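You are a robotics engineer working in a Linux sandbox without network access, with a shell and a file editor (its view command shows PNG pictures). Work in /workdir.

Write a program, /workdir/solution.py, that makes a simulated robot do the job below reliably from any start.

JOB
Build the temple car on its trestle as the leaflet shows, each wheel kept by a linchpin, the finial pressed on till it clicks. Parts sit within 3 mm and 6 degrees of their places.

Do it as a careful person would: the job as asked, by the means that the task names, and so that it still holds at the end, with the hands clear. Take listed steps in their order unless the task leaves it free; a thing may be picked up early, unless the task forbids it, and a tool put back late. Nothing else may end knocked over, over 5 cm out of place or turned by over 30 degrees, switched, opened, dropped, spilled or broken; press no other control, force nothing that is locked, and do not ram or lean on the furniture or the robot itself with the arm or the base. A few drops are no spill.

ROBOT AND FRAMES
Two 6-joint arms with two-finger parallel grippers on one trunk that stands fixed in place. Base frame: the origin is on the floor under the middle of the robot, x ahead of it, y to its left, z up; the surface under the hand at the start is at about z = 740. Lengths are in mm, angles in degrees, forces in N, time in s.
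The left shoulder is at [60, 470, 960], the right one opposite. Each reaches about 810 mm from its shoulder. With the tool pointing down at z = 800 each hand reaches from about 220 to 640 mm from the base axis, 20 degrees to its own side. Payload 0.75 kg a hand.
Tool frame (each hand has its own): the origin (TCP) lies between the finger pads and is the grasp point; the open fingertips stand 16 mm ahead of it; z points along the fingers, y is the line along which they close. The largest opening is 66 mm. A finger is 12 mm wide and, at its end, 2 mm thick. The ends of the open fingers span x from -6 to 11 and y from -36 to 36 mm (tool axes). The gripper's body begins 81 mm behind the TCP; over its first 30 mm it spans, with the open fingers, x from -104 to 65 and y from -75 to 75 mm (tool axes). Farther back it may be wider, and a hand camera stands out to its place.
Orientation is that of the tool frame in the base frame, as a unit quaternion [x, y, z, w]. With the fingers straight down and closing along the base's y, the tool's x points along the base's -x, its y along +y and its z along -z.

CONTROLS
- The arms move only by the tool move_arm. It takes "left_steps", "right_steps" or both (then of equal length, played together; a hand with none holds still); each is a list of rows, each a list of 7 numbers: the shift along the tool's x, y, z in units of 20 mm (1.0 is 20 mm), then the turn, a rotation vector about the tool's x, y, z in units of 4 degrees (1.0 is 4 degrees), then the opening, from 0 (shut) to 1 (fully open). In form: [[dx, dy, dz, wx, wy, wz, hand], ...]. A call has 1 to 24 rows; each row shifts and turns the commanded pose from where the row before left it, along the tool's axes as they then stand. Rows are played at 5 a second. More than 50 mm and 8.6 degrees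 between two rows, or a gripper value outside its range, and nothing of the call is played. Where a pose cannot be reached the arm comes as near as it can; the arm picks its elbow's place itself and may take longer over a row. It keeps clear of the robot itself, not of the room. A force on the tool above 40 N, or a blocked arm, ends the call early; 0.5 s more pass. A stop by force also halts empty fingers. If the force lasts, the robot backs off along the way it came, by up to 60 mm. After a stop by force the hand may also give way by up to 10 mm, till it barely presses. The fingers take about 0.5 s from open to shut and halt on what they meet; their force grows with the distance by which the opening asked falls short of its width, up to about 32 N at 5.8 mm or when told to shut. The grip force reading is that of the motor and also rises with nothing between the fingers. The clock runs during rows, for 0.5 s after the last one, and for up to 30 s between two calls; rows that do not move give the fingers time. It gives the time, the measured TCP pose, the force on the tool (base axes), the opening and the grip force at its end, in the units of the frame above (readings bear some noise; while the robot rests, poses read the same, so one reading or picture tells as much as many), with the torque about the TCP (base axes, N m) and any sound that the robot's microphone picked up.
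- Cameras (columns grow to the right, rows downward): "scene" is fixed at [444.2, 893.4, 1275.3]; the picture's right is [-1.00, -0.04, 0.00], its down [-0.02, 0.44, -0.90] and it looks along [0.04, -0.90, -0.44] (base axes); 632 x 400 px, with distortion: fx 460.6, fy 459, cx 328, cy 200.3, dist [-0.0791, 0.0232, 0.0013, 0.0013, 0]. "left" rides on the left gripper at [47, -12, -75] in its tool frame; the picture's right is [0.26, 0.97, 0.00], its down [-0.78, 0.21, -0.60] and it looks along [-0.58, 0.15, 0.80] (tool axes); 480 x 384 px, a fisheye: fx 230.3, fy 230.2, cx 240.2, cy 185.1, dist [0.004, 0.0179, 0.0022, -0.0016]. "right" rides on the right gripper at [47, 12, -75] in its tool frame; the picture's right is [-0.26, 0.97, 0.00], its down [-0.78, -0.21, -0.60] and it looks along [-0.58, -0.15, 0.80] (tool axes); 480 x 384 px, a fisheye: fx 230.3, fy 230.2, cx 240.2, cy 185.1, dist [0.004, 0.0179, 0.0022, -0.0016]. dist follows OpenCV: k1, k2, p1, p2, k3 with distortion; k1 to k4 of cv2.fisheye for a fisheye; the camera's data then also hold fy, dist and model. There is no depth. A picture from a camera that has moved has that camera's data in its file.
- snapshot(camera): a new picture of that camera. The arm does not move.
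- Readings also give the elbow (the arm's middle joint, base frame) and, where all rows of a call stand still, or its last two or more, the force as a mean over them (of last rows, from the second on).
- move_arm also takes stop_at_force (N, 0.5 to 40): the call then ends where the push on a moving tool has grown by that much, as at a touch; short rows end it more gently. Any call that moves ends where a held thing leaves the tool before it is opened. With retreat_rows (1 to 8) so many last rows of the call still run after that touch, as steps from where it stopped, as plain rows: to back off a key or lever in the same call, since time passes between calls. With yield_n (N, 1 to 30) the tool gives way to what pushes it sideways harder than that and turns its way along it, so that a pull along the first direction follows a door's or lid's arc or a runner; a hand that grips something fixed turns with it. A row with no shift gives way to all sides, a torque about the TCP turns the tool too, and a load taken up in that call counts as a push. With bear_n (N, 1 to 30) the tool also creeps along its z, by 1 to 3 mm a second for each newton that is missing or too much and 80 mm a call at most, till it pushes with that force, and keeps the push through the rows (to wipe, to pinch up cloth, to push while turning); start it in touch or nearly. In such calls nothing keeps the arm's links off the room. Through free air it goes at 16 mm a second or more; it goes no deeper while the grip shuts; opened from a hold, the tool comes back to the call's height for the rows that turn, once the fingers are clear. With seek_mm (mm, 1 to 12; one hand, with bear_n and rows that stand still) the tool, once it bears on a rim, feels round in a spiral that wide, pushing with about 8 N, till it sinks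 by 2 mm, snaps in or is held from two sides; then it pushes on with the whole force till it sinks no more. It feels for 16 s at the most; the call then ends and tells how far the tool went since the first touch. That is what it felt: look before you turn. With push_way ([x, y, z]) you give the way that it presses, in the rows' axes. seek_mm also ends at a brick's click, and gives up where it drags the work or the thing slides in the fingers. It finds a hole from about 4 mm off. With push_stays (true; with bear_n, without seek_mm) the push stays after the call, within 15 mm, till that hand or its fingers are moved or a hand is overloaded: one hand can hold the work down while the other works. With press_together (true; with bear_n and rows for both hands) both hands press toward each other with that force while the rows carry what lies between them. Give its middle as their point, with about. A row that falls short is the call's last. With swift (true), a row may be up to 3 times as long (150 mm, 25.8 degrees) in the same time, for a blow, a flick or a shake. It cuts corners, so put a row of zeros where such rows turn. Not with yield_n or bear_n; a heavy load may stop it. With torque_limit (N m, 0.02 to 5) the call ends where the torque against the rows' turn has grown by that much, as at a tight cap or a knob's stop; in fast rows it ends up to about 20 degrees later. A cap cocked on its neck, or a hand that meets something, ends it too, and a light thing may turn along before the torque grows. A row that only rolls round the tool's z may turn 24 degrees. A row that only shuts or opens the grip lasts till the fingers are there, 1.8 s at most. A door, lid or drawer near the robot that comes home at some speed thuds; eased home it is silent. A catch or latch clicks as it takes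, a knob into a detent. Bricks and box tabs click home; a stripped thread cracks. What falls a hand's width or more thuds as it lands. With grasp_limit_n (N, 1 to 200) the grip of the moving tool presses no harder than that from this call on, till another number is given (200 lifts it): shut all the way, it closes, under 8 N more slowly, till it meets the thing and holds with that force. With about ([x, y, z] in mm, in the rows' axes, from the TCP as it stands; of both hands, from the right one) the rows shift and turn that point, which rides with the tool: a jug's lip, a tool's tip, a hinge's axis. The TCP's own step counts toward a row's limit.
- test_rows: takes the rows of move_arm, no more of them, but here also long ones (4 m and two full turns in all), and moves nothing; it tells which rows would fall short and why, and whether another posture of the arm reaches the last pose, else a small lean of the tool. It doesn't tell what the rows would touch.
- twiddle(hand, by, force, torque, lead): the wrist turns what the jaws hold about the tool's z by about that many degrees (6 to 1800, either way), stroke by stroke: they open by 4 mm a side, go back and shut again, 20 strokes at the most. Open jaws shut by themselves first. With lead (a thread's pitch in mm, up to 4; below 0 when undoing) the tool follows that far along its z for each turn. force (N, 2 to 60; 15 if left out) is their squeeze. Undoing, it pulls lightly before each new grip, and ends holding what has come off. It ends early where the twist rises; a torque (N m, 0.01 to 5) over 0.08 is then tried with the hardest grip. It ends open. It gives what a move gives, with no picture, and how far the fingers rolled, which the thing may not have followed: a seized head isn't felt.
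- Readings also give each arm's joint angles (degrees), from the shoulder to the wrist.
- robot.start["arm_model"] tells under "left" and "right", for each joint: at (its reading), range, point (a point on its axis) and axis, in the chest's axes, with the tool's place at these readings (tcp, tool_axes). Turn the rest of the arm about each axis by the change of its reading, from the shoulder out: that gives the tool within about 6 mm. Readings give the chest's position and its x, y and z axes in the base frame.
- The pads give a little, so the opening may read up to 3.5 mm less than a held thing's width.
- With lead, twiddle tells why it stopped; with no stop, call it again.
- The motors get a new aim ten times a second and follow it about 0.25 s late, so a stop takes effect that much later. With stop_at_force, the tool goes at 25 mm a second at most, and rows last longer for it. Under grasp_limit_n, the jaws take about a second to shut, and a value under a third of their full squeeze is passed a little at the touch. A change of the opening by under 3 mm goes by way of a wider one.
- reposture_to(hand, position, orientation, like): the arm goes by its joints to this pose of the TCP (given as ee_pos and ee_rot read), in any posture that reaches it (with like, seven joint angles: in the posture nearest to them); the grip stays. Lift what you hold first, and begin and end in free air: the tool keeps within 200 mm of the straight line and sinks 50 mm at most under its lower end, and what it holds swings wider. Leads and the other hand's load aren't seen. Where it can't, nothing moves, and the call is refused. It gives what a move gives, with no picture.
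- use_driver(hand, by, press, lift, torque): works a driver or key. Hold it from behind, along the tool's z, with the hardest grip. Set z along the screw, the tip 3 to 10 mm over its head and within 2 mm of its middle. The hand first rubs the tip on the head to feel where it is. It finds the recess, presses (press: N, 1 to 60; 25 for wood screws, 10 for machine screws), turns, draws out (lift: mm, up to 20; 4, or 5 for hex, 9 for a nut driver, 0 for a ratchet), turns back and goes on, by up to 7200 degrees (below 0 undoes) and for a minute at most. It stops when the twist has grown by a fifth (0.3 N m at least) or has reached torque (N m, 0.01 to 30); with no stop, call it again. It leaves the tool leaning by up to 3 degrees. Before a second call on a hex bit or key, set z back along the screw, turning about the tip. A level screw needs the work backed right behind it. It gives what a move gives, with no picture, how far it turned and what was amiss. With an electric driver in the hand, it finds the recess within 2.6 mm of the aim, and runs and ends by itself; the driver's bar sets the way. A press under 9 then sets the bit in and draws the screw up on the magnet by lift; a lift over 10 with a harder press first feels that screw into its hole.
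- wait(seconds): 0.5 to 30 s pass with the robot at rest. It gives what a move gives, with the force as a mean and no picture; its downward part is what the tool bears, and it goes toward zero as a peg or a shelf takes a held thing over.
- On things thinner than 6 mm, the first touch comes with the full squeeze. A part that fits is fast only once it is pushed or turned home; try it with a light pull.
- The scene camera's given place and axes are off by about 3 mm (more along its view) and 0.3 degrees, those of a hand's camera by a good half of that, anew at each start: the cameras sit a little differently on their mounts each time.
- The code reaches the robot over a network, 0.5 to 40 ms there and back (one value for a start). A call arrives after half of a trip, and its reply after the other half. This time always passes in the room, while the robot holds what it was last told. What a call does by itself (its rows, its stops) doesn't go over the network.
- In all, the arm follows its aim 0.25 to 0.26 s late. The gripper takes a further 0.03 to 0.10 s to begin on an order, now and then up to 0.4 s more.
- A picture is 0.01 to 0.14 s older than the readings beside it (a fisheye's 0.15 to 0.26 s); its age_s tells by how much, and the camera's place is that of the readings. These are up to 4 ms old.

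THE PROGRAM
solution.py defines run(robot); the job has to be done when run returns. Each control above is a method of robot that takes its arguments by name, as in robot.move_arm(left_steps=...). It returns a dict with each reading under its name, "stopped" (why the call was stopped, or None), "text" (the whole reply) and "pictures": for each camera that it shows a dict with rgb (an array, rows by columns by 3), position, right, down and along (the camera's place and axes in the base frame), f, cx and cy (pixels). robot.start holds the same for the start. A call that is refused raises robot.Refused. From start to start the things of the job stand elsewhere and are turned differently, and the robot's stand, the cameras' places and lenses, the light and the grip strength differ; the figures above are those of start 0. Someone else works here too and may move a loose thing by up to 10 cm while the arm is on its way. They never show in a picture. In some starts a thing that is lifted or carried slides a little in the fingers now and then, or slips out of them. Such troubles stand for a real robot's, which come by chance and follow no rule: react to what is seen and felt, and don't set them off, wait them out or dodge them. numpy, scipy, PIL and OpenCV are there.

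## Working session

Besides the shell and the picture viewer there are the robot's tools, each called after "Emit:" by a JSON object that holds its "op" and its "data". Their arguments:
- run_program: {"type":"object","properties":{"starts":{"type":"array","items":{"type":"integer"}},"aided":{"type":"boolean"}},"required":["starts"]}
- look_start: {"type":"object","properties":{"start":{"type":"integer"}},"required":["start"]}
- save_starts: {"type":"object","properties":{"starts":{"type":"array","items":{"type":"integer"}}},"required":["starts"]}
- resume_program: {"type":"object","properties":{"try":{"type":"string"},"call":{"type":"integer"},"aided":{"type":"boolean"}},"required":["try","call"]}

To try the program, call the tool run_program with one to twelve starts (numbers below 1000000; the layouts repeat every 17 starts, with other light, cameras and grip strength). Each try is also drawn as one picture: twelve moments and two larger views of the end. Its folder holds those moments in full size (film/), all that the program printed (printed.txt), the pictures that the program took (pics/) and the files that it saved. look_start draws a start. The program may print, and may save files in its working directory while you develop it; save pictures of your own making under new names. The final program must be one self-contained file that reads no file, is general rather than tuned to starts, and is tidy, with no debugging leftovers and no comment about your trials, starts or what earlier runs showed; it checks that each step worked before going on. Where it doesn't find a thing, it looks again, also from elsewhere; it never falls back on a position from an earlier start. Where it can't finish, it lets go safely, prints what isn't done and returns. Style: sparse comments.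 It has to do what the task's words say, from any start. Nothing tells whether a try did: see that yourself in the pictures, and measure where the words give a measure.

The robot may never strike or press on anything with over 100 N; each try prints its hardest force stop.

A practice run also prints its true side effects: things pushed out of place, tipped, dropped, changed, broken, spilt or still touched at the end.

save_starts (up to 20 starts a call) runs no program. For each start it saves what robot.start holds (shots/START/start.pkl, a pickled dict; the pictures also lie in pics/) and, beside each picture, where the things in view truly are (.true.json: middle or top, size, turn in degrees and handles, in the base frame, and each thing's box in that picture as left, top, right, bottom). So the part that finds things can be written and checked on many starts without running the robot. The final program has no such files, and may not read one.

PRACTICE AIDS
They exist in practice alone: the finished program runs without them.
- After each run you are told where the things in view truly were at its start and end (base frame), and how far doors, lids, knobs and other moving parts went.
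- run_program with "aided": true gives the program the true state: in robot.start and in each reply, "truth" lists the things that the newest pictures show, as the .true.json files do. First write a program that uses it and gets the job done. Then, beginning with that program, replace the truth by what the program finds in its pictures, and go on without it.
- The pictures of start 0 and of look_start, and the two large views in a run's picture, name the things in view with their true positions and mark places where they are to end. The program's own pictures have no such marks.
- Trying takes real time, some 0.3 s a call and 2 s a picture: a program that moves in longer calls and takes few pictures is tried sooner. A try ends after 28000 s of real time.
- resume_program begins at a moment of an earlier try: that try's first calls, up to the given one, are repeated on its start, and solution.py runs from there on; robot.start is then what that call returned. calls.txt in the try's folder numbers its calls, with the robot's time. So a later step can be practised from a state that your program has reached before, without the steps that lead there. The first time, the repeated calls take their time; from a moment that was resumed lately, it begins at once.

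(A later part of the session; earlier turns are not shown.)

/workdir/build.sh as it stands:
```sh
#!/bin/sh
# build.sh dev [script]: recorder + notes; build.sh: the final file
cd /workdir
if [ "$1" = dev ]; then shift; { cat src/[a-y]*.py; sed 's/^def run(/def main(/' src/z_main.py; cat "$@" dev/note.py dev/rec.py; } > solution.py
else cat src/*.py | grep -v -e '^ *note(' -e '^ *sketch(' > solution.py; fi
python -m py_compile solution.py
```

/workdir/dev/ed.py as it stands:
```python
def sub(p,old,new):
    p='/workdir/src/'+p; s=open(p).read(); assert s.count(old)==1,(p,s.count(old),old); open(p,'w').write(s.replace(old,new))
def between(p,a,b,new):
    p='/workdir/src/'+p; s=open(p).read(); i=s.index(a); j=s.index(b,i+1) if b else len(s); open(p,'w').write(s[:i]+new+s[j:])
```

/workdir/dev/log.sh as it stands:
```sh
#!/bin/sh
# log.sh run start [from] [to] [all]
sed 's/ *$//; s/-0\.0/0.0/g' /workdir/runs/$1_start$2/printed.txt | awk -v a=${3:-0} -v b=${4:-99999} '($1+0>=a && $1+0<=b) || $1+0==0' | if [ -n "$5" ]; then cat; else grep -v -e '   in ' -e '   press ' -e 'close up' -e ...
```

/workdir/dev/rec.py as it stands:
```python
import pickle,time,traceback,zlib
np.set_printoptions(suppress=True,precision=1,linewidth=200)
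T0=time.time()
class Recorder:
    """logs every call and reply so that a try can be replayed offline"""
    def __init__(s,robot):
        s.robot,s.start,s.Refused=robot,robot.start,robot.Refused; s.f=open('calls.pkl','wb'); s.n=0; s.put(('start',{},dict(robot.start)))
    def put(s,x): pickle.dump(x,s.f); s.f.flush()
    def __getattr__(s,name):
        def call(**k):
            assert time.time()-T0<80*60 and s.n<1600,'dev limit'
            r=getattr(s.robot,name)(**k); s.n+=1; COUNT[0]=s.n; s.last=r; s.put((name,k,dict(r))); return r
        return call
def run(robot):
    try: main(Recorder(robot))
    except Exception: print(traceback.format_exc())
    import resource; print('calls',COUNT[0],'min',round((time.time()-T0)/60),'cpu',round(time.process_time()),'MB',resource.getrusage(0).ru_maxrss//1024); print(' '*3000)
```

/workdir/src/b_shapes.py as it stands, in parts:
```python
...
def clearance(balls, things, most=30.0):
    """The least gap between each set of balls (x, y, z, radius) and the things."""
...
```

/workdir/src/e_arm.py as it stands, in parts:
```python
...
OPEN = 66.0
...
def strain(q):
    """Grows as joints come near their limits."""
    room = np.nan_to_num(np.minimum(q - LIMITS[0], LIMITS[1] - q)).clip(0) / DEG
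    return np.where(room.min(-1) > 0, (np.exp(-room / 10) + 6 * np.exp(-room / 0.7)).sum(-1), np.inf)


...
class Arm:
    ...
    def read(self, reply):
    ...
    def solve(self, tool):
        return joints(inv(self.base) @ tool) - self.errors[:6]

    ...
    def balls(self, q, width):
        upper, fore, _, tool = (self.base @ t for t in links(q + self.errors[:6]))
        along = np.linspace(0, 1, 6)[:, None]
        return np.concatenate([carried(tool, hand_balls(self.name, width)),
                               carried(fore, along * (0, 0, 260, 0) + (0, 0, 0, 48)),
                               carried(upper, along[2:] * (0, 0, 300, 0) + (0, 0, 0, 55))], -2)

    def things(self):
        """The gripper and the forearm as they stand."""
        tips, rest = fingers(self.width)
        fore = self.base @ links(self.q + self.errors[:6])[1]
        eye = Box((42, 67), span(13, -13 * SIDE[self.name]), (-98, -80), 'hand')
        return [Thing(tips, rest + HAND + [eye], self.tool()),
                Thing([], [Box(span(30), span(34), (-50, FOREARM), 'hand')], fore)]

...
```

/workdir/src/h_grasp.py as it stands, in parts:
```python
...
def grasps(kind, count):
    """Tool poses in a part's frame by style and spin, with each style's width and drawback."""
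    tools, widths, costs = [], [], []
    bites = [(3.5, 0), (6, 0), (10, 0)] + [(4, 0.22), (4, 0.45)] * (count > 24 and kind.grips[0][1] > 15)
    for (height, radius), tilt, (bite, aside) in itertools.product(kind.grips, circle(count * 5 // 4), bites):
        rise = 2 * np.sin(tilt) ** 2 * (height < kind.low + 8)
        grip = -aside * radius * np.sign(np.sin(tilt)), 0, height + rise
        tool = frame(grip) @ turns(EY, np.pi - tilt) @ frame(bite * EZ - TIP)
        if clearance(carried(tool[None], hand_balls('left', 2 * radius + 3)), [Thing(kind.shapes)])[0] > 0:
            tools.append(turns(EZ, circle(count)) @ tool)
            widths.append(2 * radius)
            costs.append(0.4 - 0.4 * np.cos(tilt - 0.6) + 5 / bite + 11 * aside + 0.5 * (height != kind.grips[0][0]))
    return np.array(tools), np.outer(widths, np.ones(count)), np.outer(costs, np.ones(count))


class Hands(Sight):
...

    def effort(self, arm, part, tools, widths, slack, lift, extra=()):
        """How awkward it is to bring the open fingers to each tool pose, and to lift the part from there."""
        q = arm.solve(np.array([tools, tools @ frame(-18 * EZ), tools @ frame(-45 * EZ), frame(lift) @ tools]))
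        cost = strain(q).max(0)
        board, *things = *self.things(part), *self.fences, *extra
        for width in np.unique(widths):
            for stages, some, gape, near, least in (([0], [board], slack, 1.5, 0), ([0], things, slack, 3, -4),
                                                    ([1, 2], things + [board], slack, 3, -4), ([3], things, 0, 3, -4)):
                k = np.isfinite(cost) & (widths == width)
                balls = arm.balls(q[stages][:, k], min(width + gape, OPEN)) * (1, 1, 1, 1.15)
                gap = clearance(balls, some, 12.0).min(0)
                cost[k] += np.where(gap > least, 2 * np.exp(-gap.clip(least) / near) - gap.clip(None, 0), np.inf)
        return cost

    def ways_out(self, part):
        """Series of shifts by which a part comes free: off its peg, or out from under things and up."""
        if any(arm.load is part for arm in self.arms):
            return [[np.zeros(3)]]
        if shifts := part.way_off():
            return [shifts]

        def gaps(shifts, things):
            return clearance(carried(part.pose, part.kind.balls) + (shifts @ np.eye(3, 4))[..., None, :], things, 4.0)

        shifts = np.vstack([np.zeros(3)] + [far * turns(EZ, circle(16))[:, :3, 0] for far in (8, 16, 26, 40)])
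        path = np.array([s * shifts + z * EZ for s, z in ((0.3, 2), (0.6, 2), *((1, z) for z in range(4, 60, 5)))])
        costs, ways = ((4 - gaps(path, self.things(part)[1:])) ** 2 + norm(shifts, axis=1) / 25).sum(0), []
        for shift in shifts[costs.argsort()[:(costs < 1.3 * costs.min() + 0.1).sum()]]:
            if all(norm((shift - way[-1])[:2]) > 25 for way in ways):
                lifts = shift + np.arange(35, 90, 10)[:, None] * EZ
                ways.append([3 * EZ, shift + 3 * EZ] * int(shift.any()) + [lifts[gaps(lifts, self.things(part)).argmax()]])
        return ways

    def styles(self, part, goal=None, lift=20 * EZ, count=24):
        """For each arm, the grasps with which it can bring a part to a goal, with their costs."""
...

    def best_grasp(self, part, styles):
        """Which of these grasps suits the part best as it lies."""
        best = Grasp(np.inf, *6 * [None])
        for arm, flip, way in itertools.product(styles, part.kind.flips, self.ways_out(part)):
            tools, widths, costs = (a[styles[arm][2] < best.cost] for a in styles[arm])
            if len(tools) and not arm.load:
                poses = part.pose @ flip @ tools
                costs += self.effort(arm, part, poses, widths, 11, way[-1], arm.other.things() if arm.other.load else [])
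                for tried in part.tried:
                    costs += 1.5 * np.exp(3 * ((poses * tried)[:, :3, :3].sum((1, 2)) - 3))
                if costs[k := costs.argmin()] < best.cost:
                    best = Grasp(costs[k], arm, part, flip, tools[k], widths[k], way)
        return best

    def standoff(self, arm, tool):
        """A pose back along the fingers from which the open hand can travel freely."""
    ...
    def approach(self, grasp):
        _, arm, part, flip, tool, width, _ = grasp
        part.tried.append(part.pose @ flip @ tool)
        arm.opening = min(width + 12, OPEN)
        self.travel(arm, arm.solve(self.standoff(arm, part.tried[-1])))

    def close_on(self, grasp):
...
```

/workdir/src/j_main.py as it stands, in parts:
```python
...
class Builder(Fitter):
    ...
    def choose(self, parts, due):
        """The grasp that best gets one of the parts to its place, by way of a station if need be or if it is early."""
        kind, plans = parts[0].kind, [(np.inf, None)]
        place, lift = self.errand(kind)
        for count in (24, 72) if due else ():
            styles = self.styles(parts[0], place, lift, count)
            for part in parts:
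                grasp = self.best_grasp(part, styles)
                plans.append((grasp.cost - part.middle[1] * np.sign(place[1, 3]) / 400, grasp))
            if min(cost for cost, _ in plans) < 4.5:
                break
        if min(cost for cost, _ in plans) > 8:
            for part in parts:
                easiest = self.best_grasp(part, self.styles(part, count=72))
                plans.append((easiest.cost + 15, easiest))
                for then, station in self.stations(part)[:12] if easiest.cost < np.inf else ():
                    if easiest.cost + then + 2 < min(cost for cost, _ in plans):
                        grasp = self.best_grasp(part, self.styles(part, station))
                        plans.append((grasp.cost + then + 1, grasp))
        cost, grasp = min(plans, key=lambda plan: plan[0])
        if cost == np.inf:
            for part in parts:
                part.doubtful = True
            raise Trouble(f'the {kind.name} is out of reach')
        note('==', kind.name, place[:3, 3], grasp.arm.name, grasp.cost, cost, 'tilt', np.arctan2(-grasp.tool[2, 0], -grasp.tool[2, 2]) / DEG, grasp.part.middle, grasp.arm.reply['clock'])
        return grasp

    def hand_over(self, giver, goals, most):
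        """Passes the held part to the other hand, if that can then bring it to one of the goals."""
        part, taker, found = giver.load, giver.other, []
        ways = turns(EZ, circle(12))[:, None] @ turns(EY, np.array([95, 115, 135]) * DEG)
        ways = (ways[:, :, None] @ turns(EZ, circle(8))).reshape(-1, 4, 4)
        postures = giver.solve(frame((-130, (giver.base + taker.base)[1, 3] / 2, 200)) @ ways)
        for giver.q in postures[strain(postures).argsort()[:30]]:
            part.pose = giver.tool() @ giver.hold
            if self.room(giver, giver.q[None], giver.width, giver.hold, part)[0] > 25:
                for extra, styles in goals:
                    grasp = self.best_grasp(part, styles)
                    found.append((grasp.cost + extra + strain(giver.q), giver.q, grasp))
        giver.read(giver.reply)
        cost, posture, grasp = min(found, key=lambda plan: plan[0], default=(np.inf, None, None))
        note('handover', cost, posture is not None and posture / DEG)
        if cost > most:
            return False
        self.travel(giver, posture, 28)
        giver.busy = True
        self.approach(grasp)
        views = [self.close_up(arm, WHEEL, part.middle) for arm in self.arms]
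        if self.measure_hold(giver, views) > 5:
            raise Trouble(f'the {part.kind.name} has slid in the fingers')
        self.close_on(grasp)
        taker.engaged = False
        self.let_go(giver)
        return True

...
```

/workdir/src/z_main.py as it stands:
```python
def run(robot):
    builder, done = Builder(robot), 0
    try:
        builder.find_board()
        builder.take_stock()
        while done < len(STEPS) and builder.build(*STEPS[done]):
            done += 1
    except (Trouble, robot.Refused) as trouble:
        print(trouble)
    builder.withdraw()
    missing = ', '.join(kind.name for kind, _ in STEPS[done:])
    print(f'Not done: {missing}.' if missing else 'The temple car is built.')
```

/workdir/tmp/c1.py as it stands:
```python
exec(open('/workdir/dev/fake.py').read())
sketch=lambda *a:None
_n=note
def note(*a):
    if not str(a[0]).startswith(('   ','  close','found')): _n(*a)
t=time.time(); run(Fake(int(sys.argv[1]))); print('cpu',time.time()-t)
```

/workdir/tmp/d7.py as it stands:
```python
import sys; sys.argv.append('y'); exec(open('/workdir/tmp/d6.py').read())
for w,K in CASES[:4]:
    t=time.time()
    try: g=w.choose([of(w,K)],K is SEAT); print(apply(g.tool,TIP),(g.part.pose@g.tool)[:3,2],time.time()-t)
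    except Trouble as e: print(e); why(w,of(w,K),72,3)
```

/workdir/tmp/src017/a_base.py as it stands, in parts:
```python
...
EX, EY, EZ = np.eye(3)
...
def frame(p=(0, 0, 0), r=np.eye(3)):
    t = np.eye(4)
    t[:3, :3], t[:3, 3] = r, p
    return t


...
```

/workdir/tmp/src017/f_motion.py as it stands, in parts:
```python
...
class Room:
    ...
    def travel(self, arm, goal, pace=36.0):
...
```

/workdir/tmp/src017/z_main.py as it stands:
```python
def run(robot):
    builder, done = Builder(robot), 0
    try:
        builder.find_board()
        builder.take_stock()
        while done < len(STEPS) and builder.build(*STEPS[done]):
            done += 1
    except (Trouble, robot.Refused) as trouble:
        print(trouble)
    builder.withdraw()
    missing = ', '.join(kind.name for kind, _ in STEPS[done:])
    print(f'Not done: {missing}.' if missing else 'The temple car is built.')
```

```bash
cd /workdir && cat > tmp/e1.py <<'EOF'
exec(open('/workdir/dev/ed.py').read())
sub('h_grasp.py',"widths.append(2 * radius)","widths.append(radius * (2 - 0.3 * aside ** 2))")
sub('h_grasp.py',"poses, widths, 11, way[-1]","poses, widths, 8, way[-1]")
sub('h_grasp.py',"""        _, arm, part, flip, tool, width, _ = grasp
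        part.tried.append(part.pose @ flip @ tool)
        arm.opening = min(width + 12, OPEN)
        self.travel(arm, arm.solve(self.standoff(arm, part.tried[-1])))
""","""        _, arm, part, flip, tool, width, way = grasp
        tool, slacks = part.pose @ flip @ tool, np.array([8, 10, 14])
        part.tried.append(tool)
        costs = self.effort(arm, part, np.array(3 * [tool]), width + slacks, 0, way[-1]) + 12 / slacks
        arm.opening = min(width + slacks[costs.argmin()], OPEN)
        self.travel(arm, arm.solve(self.standoff(arm, tool)))
""")
EOF
python tmp/e1.py; OMP_NUM_THREADS=1 python tmp/d7.py; ls runs/017_start36/*.png; dev/log.sh 017 37 505 560 all | cut -c1-120;  dev/log.sh 017 39 535 575 all | cut -c1-120
```

```text
0 == orange dome [0.0 0.0 154.3] right 16.19 31.19 tilt 40.00 [48.8 -96.2 9.0] 0.00
[-9.   -3.28  3.76] [ 0.62  0.19 -0.76] 1.5906684398651123
0 == lotus seat [0.0 0.0 62.0] left 8.92 23.92 tilt -96.00 [144.9 162.2 -1.3] 0.00
[ 0.48 -0.    8.9 ] [ 0.17 -0.18 -0.97] 6.358817100524902
0 == lotus seat [0.0 0.0 62.0] left 9.68 13.29 tilt 108.00 [145.2 203.1 -1.8] 0.00
[ 9.19  2.46 30.09] [ 0.38  0.06 -0.92] 6.226322650909424
0 == orange dome [0.0 0.0 154.3] right 14.61 29.61 tilt -44.00 [2.9 -91.2 8.8] 0.00
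[-5.38 -7.68  4.09] [ 0.28  0.64 -0.72] 1.0679504871368408
runs/017_start36/film.png
runs/017_start36/sketch0.png
runs/017_start36/sketch1.png
508 gripped 15.00 13.20 [-0.6 0.0 1.0]
518   close up left 0.66 [-0.2 0.0 -0.1] 0.49 26.36 [-46.0 55.4 115.9]
519   close up right 0.73 [0.0 0.0 0.0] 0.37 1.61 [-63.7 -239.9 80.3]
519   hold (0.52 0.48) [0.5 0.0 0.7 0.4 -0.2 0.0]
523    in 14.80 [-0.2 0.9 14.7] [0.0 -0.1 0.0] [1.5 1.0 1.1] (-3.20 1.70 0.70)
524    in 12.80 [-0.8 1.2 13.1] [-0.1 -0.3 0.0] [1.9 0.5 1.0] (0.00 1.20 1.90)
525    in 10.80 [0.5 1.3 11.1] [-0.2 0.0 0.0] [1.6 -0.1 0.9] (-8.60 5.80 0.20)
526    in 8.80 [2.0 -0.5 10.8] [0.0 0.4 -0.1] [0.7 0.1 0.0] (4.00 -0.70 8.90)
527    in 7.30 [1.9 -0.8 10.9] [0.2 0.4 -0.2] [-0.1 0.5 -1.7] (12.50 -7.10 -0.10)
528    in 7.40 [1.5 -0.8 10.8] [0.3 0.6 -0.3] [-0.6 0.8 -3.2] (12.90 -8.00 0.30)
529    in 7.30 [0.7 -0.1 10.7] [0.2 0.4 -0.2] [-0.6 0.8 -4.0] (2.00 -1.00 -2.60)
529 JAM pillar [0.7 -0.1 10.7]
538   close up left 0.67 [-0.3 0.2 -0.3] 0.45 26.56 [-44.2 55.8 116.9]
539   close up right 0.71 [0.0 0.0 0.0] 0.35 2.13 [-62.7 -239.7 82.0]
539   hold (0.53 0.50) [0.1 -0.2 -0.1 0.1 0.3 0.0]
543    in 19.60 [0.1 0.0 19.4] [-0.1 0.0 0.0] [0.5 0.8 -1.4] (11.30 -8.40 -0.30)
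544    in 17.60 [-0.8 0.3 16.0] [-0.2 -0.2 0.0] [0.9 0.7 -0.7] (1.20 -1.30 3.10)
545    in 15.00 [0.4 0.2 15.1] [-0.1 0.1 0.0] [0.7 0.6 -0.8] (2.30 -1.10 2.60)
546    in 13.00 [-0.9 0.3 11.8] [-0.1 -0.1 0.1] [1.1 0.5 -0.2] (1.60 -2.20 3.20)
547    in 10.80 [-0.8 0.2 9.0] [-0.2 -0.3 0.1] [1.5 0.4 0.6] (-10.80 7.40 -0.10)
548    in 8.00 [1.1 -0.8 9.2] [0.1 0.1 0.0] [1.0 0.8 0.0] (-3.40 2.50 4.50)
549    in 6.00 [1.6 -1.5 9.0] [0.4 0.2 -0.1] [0.2 1.4 -1.3] (4.40 -4.60 7.50)
550    in 5.50 [0.8 -0.3 7.4] [0.2 0.1 -0.1] [-0.1 1.5 -2.1] (11.20 -8.30 -0.60)
551    in 3.90 [0.5 0.1 5.3] [0.3 0.2 -0.2] [-0.4 1.5 -2.8] (6.60 -4.90 2.50)
552    in 1.90 [0.2 0.5 0.6] [0.1 0.3 -0.1] [-0.5 1.3 -2.2] (0.40 0.00 2.90)
553    in -0.40 [0.4 0.2 -0.1] [0.2 0.3 -0.2] [-0.6 1.2 -2.4] (3.20 -2.40 8.50)
554    in -1.50 [0.4 0.2 0.0] [0.1 0.4 0.0] [-0.8 1.1 -3.0] (-8.00 6.30 3.70)
The temple car is built.
calls 976 min 33 cpu 101 MB 309

535 gripped 15.00 13.30 [1.6 -0.2 0.4]
545   close up left 0.57 [0.1 -0.4 0.2] 0.21 13.21 [-69.8 41.1 98.1]
546   close up right 0.59 [0.0 0.0 0.1] 0.33 2.09 [-50.0 -194.4 68.2]
546   hold (0.58 0.54) [0.4 0.4 0.7 0.4 -0.1 -0.1]
550    in 16.20 [-0.9 -0.9 18.1] [0.2 -0.2 -0.1] [-1.9 0.6 -1.1] (1.90 -2.80 2.00)
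551    in 14.60 [-0.1 0.0 15.0] [0.2 -0.2 -0.1] [-1.9 0.6 -1.3] (2.40 -2.90 3.80)
552    in 12.60 [-0.5 0.3 12.7] [0.2 -0.1 0.1] [-1.7 0.5 -1.4] (2.90 -2.20 2.70)
553    in 10.60 [-0.5 1.1 8.7] [-0.1 -0.3 0.0] [-1.4 0.0 -0.5] (-4.60 3.20 3.00)
554    in 7.70 [0.4 0.2 8.4] [0.1 0.0 -0.1] [-1.6 -0.1 -0.8] (-7.20 8.00 1.80)
555    in 5.70 [0.6 -0.3 8.5] [0.2 0.1 -0.1] [-1.9 0.0 -2.0] (-3.60 4.00 5.60)
556    in 5.00 [1.0 -0.4 8.4] [0.2 0.1 -0.1] [-2.3 0.2 -3.6] (-4.20 4.30 5.80)
557    in 4.90 [1.2 -0.7 8.4] [0.2 0.3 -0.2] [-2.8 0.5 -5.2] (10.20 -10.60 0.60)
557 JAM pillar [1.2 -0.7 8.4]
566   close up left 0.62 [0.0 -0.3 0.1] 0.26 15.45 [-73.1 41.3 91.3]
567   close up right 0.60 [0.0 0.0 0.0] 0.18 1.26 [-49.6 -194.2 69.1]
567   hold (0.59 0.55) [-0.6 0.5 0.2 0.8 1.0 0.0]
571    in 18.00 [-0.1 0.0 15.8] [0.1 0.1 -0.1] [-1.6 -0.3 1.1] (5.20 -4.40 3.70)
572    in 14.80 [0.1 -0.5 15.6] [0.2 0.2 -0.1] [-1.6 -0.1 0.7] (0.80 0.20 2.30)
573    in 12.80 [-0.4 0.5 12.2] [-0.1 -0.1 -0.1] [-1.5 -0.3 1.0] (-4.00 3.40 2.10)
574    in 10.80 [-0.7 0.5 9.8] [-0.3 -0.3 -0.2] [-1.1 -0.5 1.4] (-11.20 11.30 1.00)
575    in 8.80 [-0.2 -0.1 10.0] [-0.1 -0.1 -0.1] [-1.0 -0.5 0.9] (-12.70 12.50 0.10)
The temple car is built.
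calls 991 min 33 cpu 125 MB 309
```

View /workdir/runs/017_start36/sketch1.png

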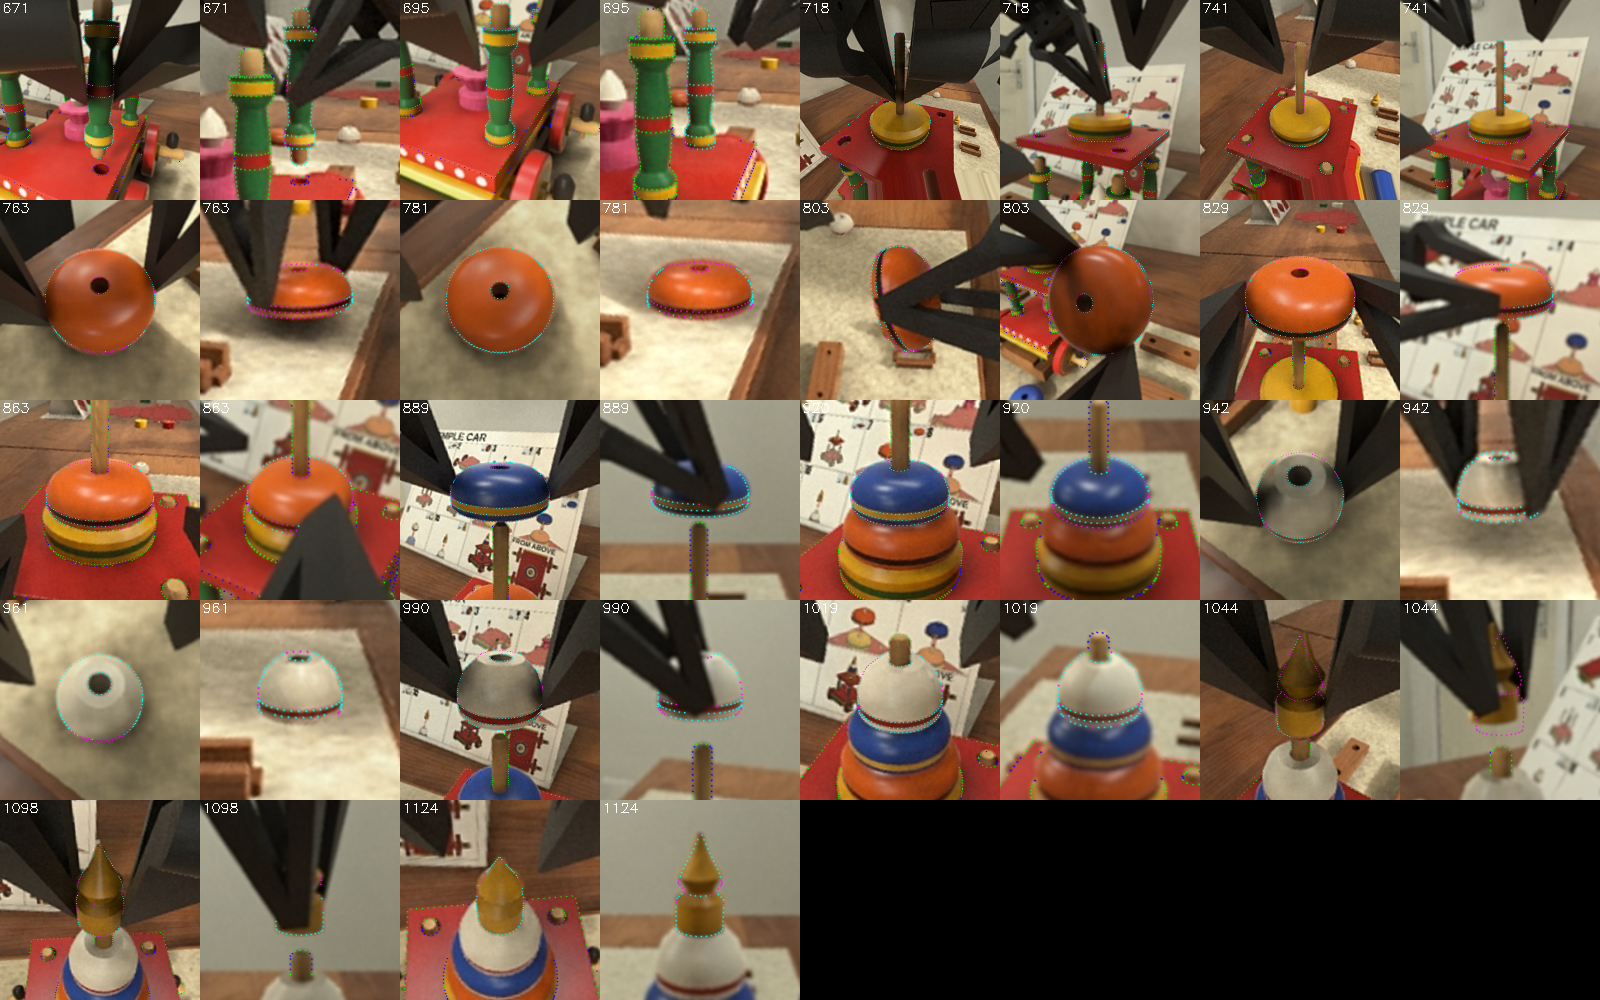

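```bash
cd /workdir && export OMP_NUM_THREADS=1; (timeout 400 python -u tmp/c1.py 30 > tmp/f30.txt 2>&1 &); timeout 400 python -u tmp/c1.py 18 > tmp/f28.txt 2>&1; sleep 20; for n in 30 28; do grep -v -e hold -e gripped -e before -e placed -e '== pillar' -e '== linch' -e '== wheel' -e errors tmp/f$n.txt | cut -c1-130 | head -20; done; ./build.sh dev; rm -rf tmp/src018; cp -r src tmp/src018; (for i in 1 2 3 4 5 6; do sleep 100; free -m | sed -n 2p; ps aux | grep -c python; done > tmp/mon.txt 2>&1 &)
```

```text
77 == orange dome [0.0 0.0 154.3] right 14.75 29.75 tilt 40.00 [48.1 -96.4 9.2] 92.10
   FAKE: touch right 89 -2.2
   FAKE: touch right 89 -3.9
   FAKE: touch right 91 -5.7
   FAKE: touch right 92 -8.8
97 handover 9.87 [68.8 33.4 71.8 -47.0 64.4 41.1]
115 handover inf [-39.9 31.5 102.8 -116.7 58.8 5.0]
115 set down 26.41 [-160.0 285.0 0.0] [0.0 0.0 1.0]
   FAKE: released orange dome [-160.02  285.02    8.03] gap -1.1
480 == lotus seat [0.0 0.0 62.0] left 1.46 1.46 tilt 24.00 [-122.9 369.6 24.8] 530.60
710 == roof [0.0 0.0 130.3] left 0.86 0.86 tilt 36.00 [30.8 324.8 53.3] 777.40
754 == orange dome [0.0 0.0 154.3] left 4.15 4.15 tilt 24.00 [-159.9 285.1 9.3] 822.80
808 == blue dome [0.0 0.0 172.3] right 3.91 3.91 tilt 60.00 [30.7 -402.5 8.1] 874.00
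860 == white dome [0.0 0.0 189.3] right 5.22 20.22 tilt -136.00 [165.8 -160.8 -6.7] 931.00
875 handover 2.13 [39.9 31.5 102.8 116.6 58.8 -95.0]
932 == finial [0.0 0.0 211.3] right 3.18 3.18 tilt 48.00 [-61.1 -248.2 17.9] 1023.20
The temple car is built.
cpu 104.55059337615967
419 == lotus seat [0.0 0.0 62.0] left 3.31 6.89 tilt -96.00 [147.1 203.6 3.8] 476.50
435 set down 3.61 [-121.1 -45.0 15.8] [-1.0 0.0 0.1]
   FAKE: released lotus seat [-144.94  -44.92   16.51] gap -1.0
459 == lotus seat [0.0 0.0 62.0] left 1.88 1.88 tilt -48.00 [-144.9 -44.9 17.5] 528.30
686 == roof [0.0 0.0 130.3] left 0.87 0.87 tilt 36.00 [-71.9 354.0 44.9] 763.20
731 == orange dome [0.0 0.0 154.3] right 4.44 4.44 tilt 40.00 [149.8 -289.0 -7.2] 816.30
788 == blue dome [0.0 0.0 172.3] right 3.58 3.58 tilt 60.00 [52.2 -374.4 8.6] 879.40
840 == white dome [0.0 0.0 189.3] left 2.63 2.63 tilt 48.00 [-198.8 -106.8 12.6] 933.20
890 == finial [0.0 0.0 211.3] right 3.11 3.11 tilt 48.00 [-21.5 -311.9 18.3] 989.40
The temple car is built.
cpu 107.23602628707886
```

```bash
cd /workdir && cat > tmp/e1.py <<'EOF'
exec(open('/workdir/dev/ed.py').read())
between('h_grasp.py',"    def effort(self","    def ways_out",'''    def effort(self, arm, part, tools, widths, slack, way, extra=()):
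        """How awkward it is to bring the open fingers to each tool pose, and to shift the part along its way."""
        stages = [tools @ frame(-back * EZ) for back in (0, 18, 45)]
        q = arm.solve(np.array(stages + [frame(shift) @ tools for shift in np.reshape(way, (-1, 3))[-2:]]))
        cost = strain(q).max(0)
        board, *things = *self.things(part), *self.fences, *extra
        checks = ((q[:1], [board], slack, 1.5, 0), (q[:1], things, slack, 3, -4),
                  (q[1:3], things + [board], slack, 3, -4), (q[3:], things + [board], 0, 3, -4))
        for width, (postures, some, gape, near, least) in itertools.product(np.unique(widths), checks):
            k = np.isfinite(cost) & (widths == width)
            gap = clearance(arm.balls(postures[:, k], min(width + gape, OPEN)) * (1, 1, 1, 1.15), some, 12.0).min(0)
            cost[k] += np.where(gap > least, 2 * np.exp(-gap.clip(least) / near) - gap.clip(None, 0), np.inf)
        return cost

''')
sub('h_grasp.py',"def best_grasp(self, part, styles):","def best_grasp(self, part, styles, extra=()):")
sub('h_grasp.py',"if len(tools) and not arm.load:","if len(tools):")
sub('h_grasp.py',"8, way[-1], arm.other.things() if arm.other.load else [])","8, way, extra)")
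sub('h_grasp.py',"0, way[-1]) + 12","0, way) + 12")
sub('j_main.py',"                    grasp = self.best_grasp(part, styles)\n                    found","                    grasp = self.best_grasp(part, {taker: styles[taker]}, giver.things())\n                    found")
sub('j_main.py',"[1, 3] / 2, 200))","[1, 3] / 2, 170))")
EOF
python tmp/e1.py; export OMP_NUM_THREADS=1; python tmp/d7.py;  timeout 60 python -u tmp/c1.py 30 | grep -v -e hold -e gripped -e before -e placed -e '== pillar' -e '== linch' -e '== wheel' -e errors | head
```

```text
0 == orange dome [0.0 0.0 154.3] right 20.49 35.49 tilt 36.00 [48.8 -96.2 9.0] 0.00
[-9.21 -3.35  3.45] [ 0.57  0.17 -0.81] 1.8208606243133545
0 == lotus seat [0.0 0.0 62.0] left 8.92 23.92 tilt -96.00 [144.9 162.2 -1.3] 0.00
[ 0.48 -0.    8.9 ] [ 0.17 -0.18 -0.97] 6.525331735610962
0 == lotus seat [0.0 0.0 62.0] left 9.68 13.29 tilt 108.00 [145.2 203.1 -1.8] 0.00
[ 9.19  2.46 30.09] [ 0.38  0.06 -0.92] 6.323471307754517
0 == orange dome [0.0 0.0 154.3] right 14.61 29.61 tilt -44.00 [2.9 -91.2 8.8] 0.00
[-5.38 -7.68  4.09] [ 0.28  0.64 -0.72] 1.0379142761230469
77 == orange dome [0.0 0.0 154.3] right 17.56 32.56 tilt 32.00 [48.1 -96.4 9.2] 92.10
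   FAKE: touch right 84 -1.1
97 set down 6.24 [5.0 -285.0 0.0] [0.0 0.0 1.0]
   FAKE: released orange dome [   5.19 -285.1     8.08] gap -1.1
```

```bash
cd /workdir && pkill -f 'sleep 100'; ./build.sh dev; rm -rf tmp/src018; cp -r src tmp/src018; (for i in 1 2 3 4 5 6; do sleep 120; free -m | sed -n 2p; ps aux | grep -c python; done > tmp/mon2.txt 2>&1 &)
```

```text
(no output)
```

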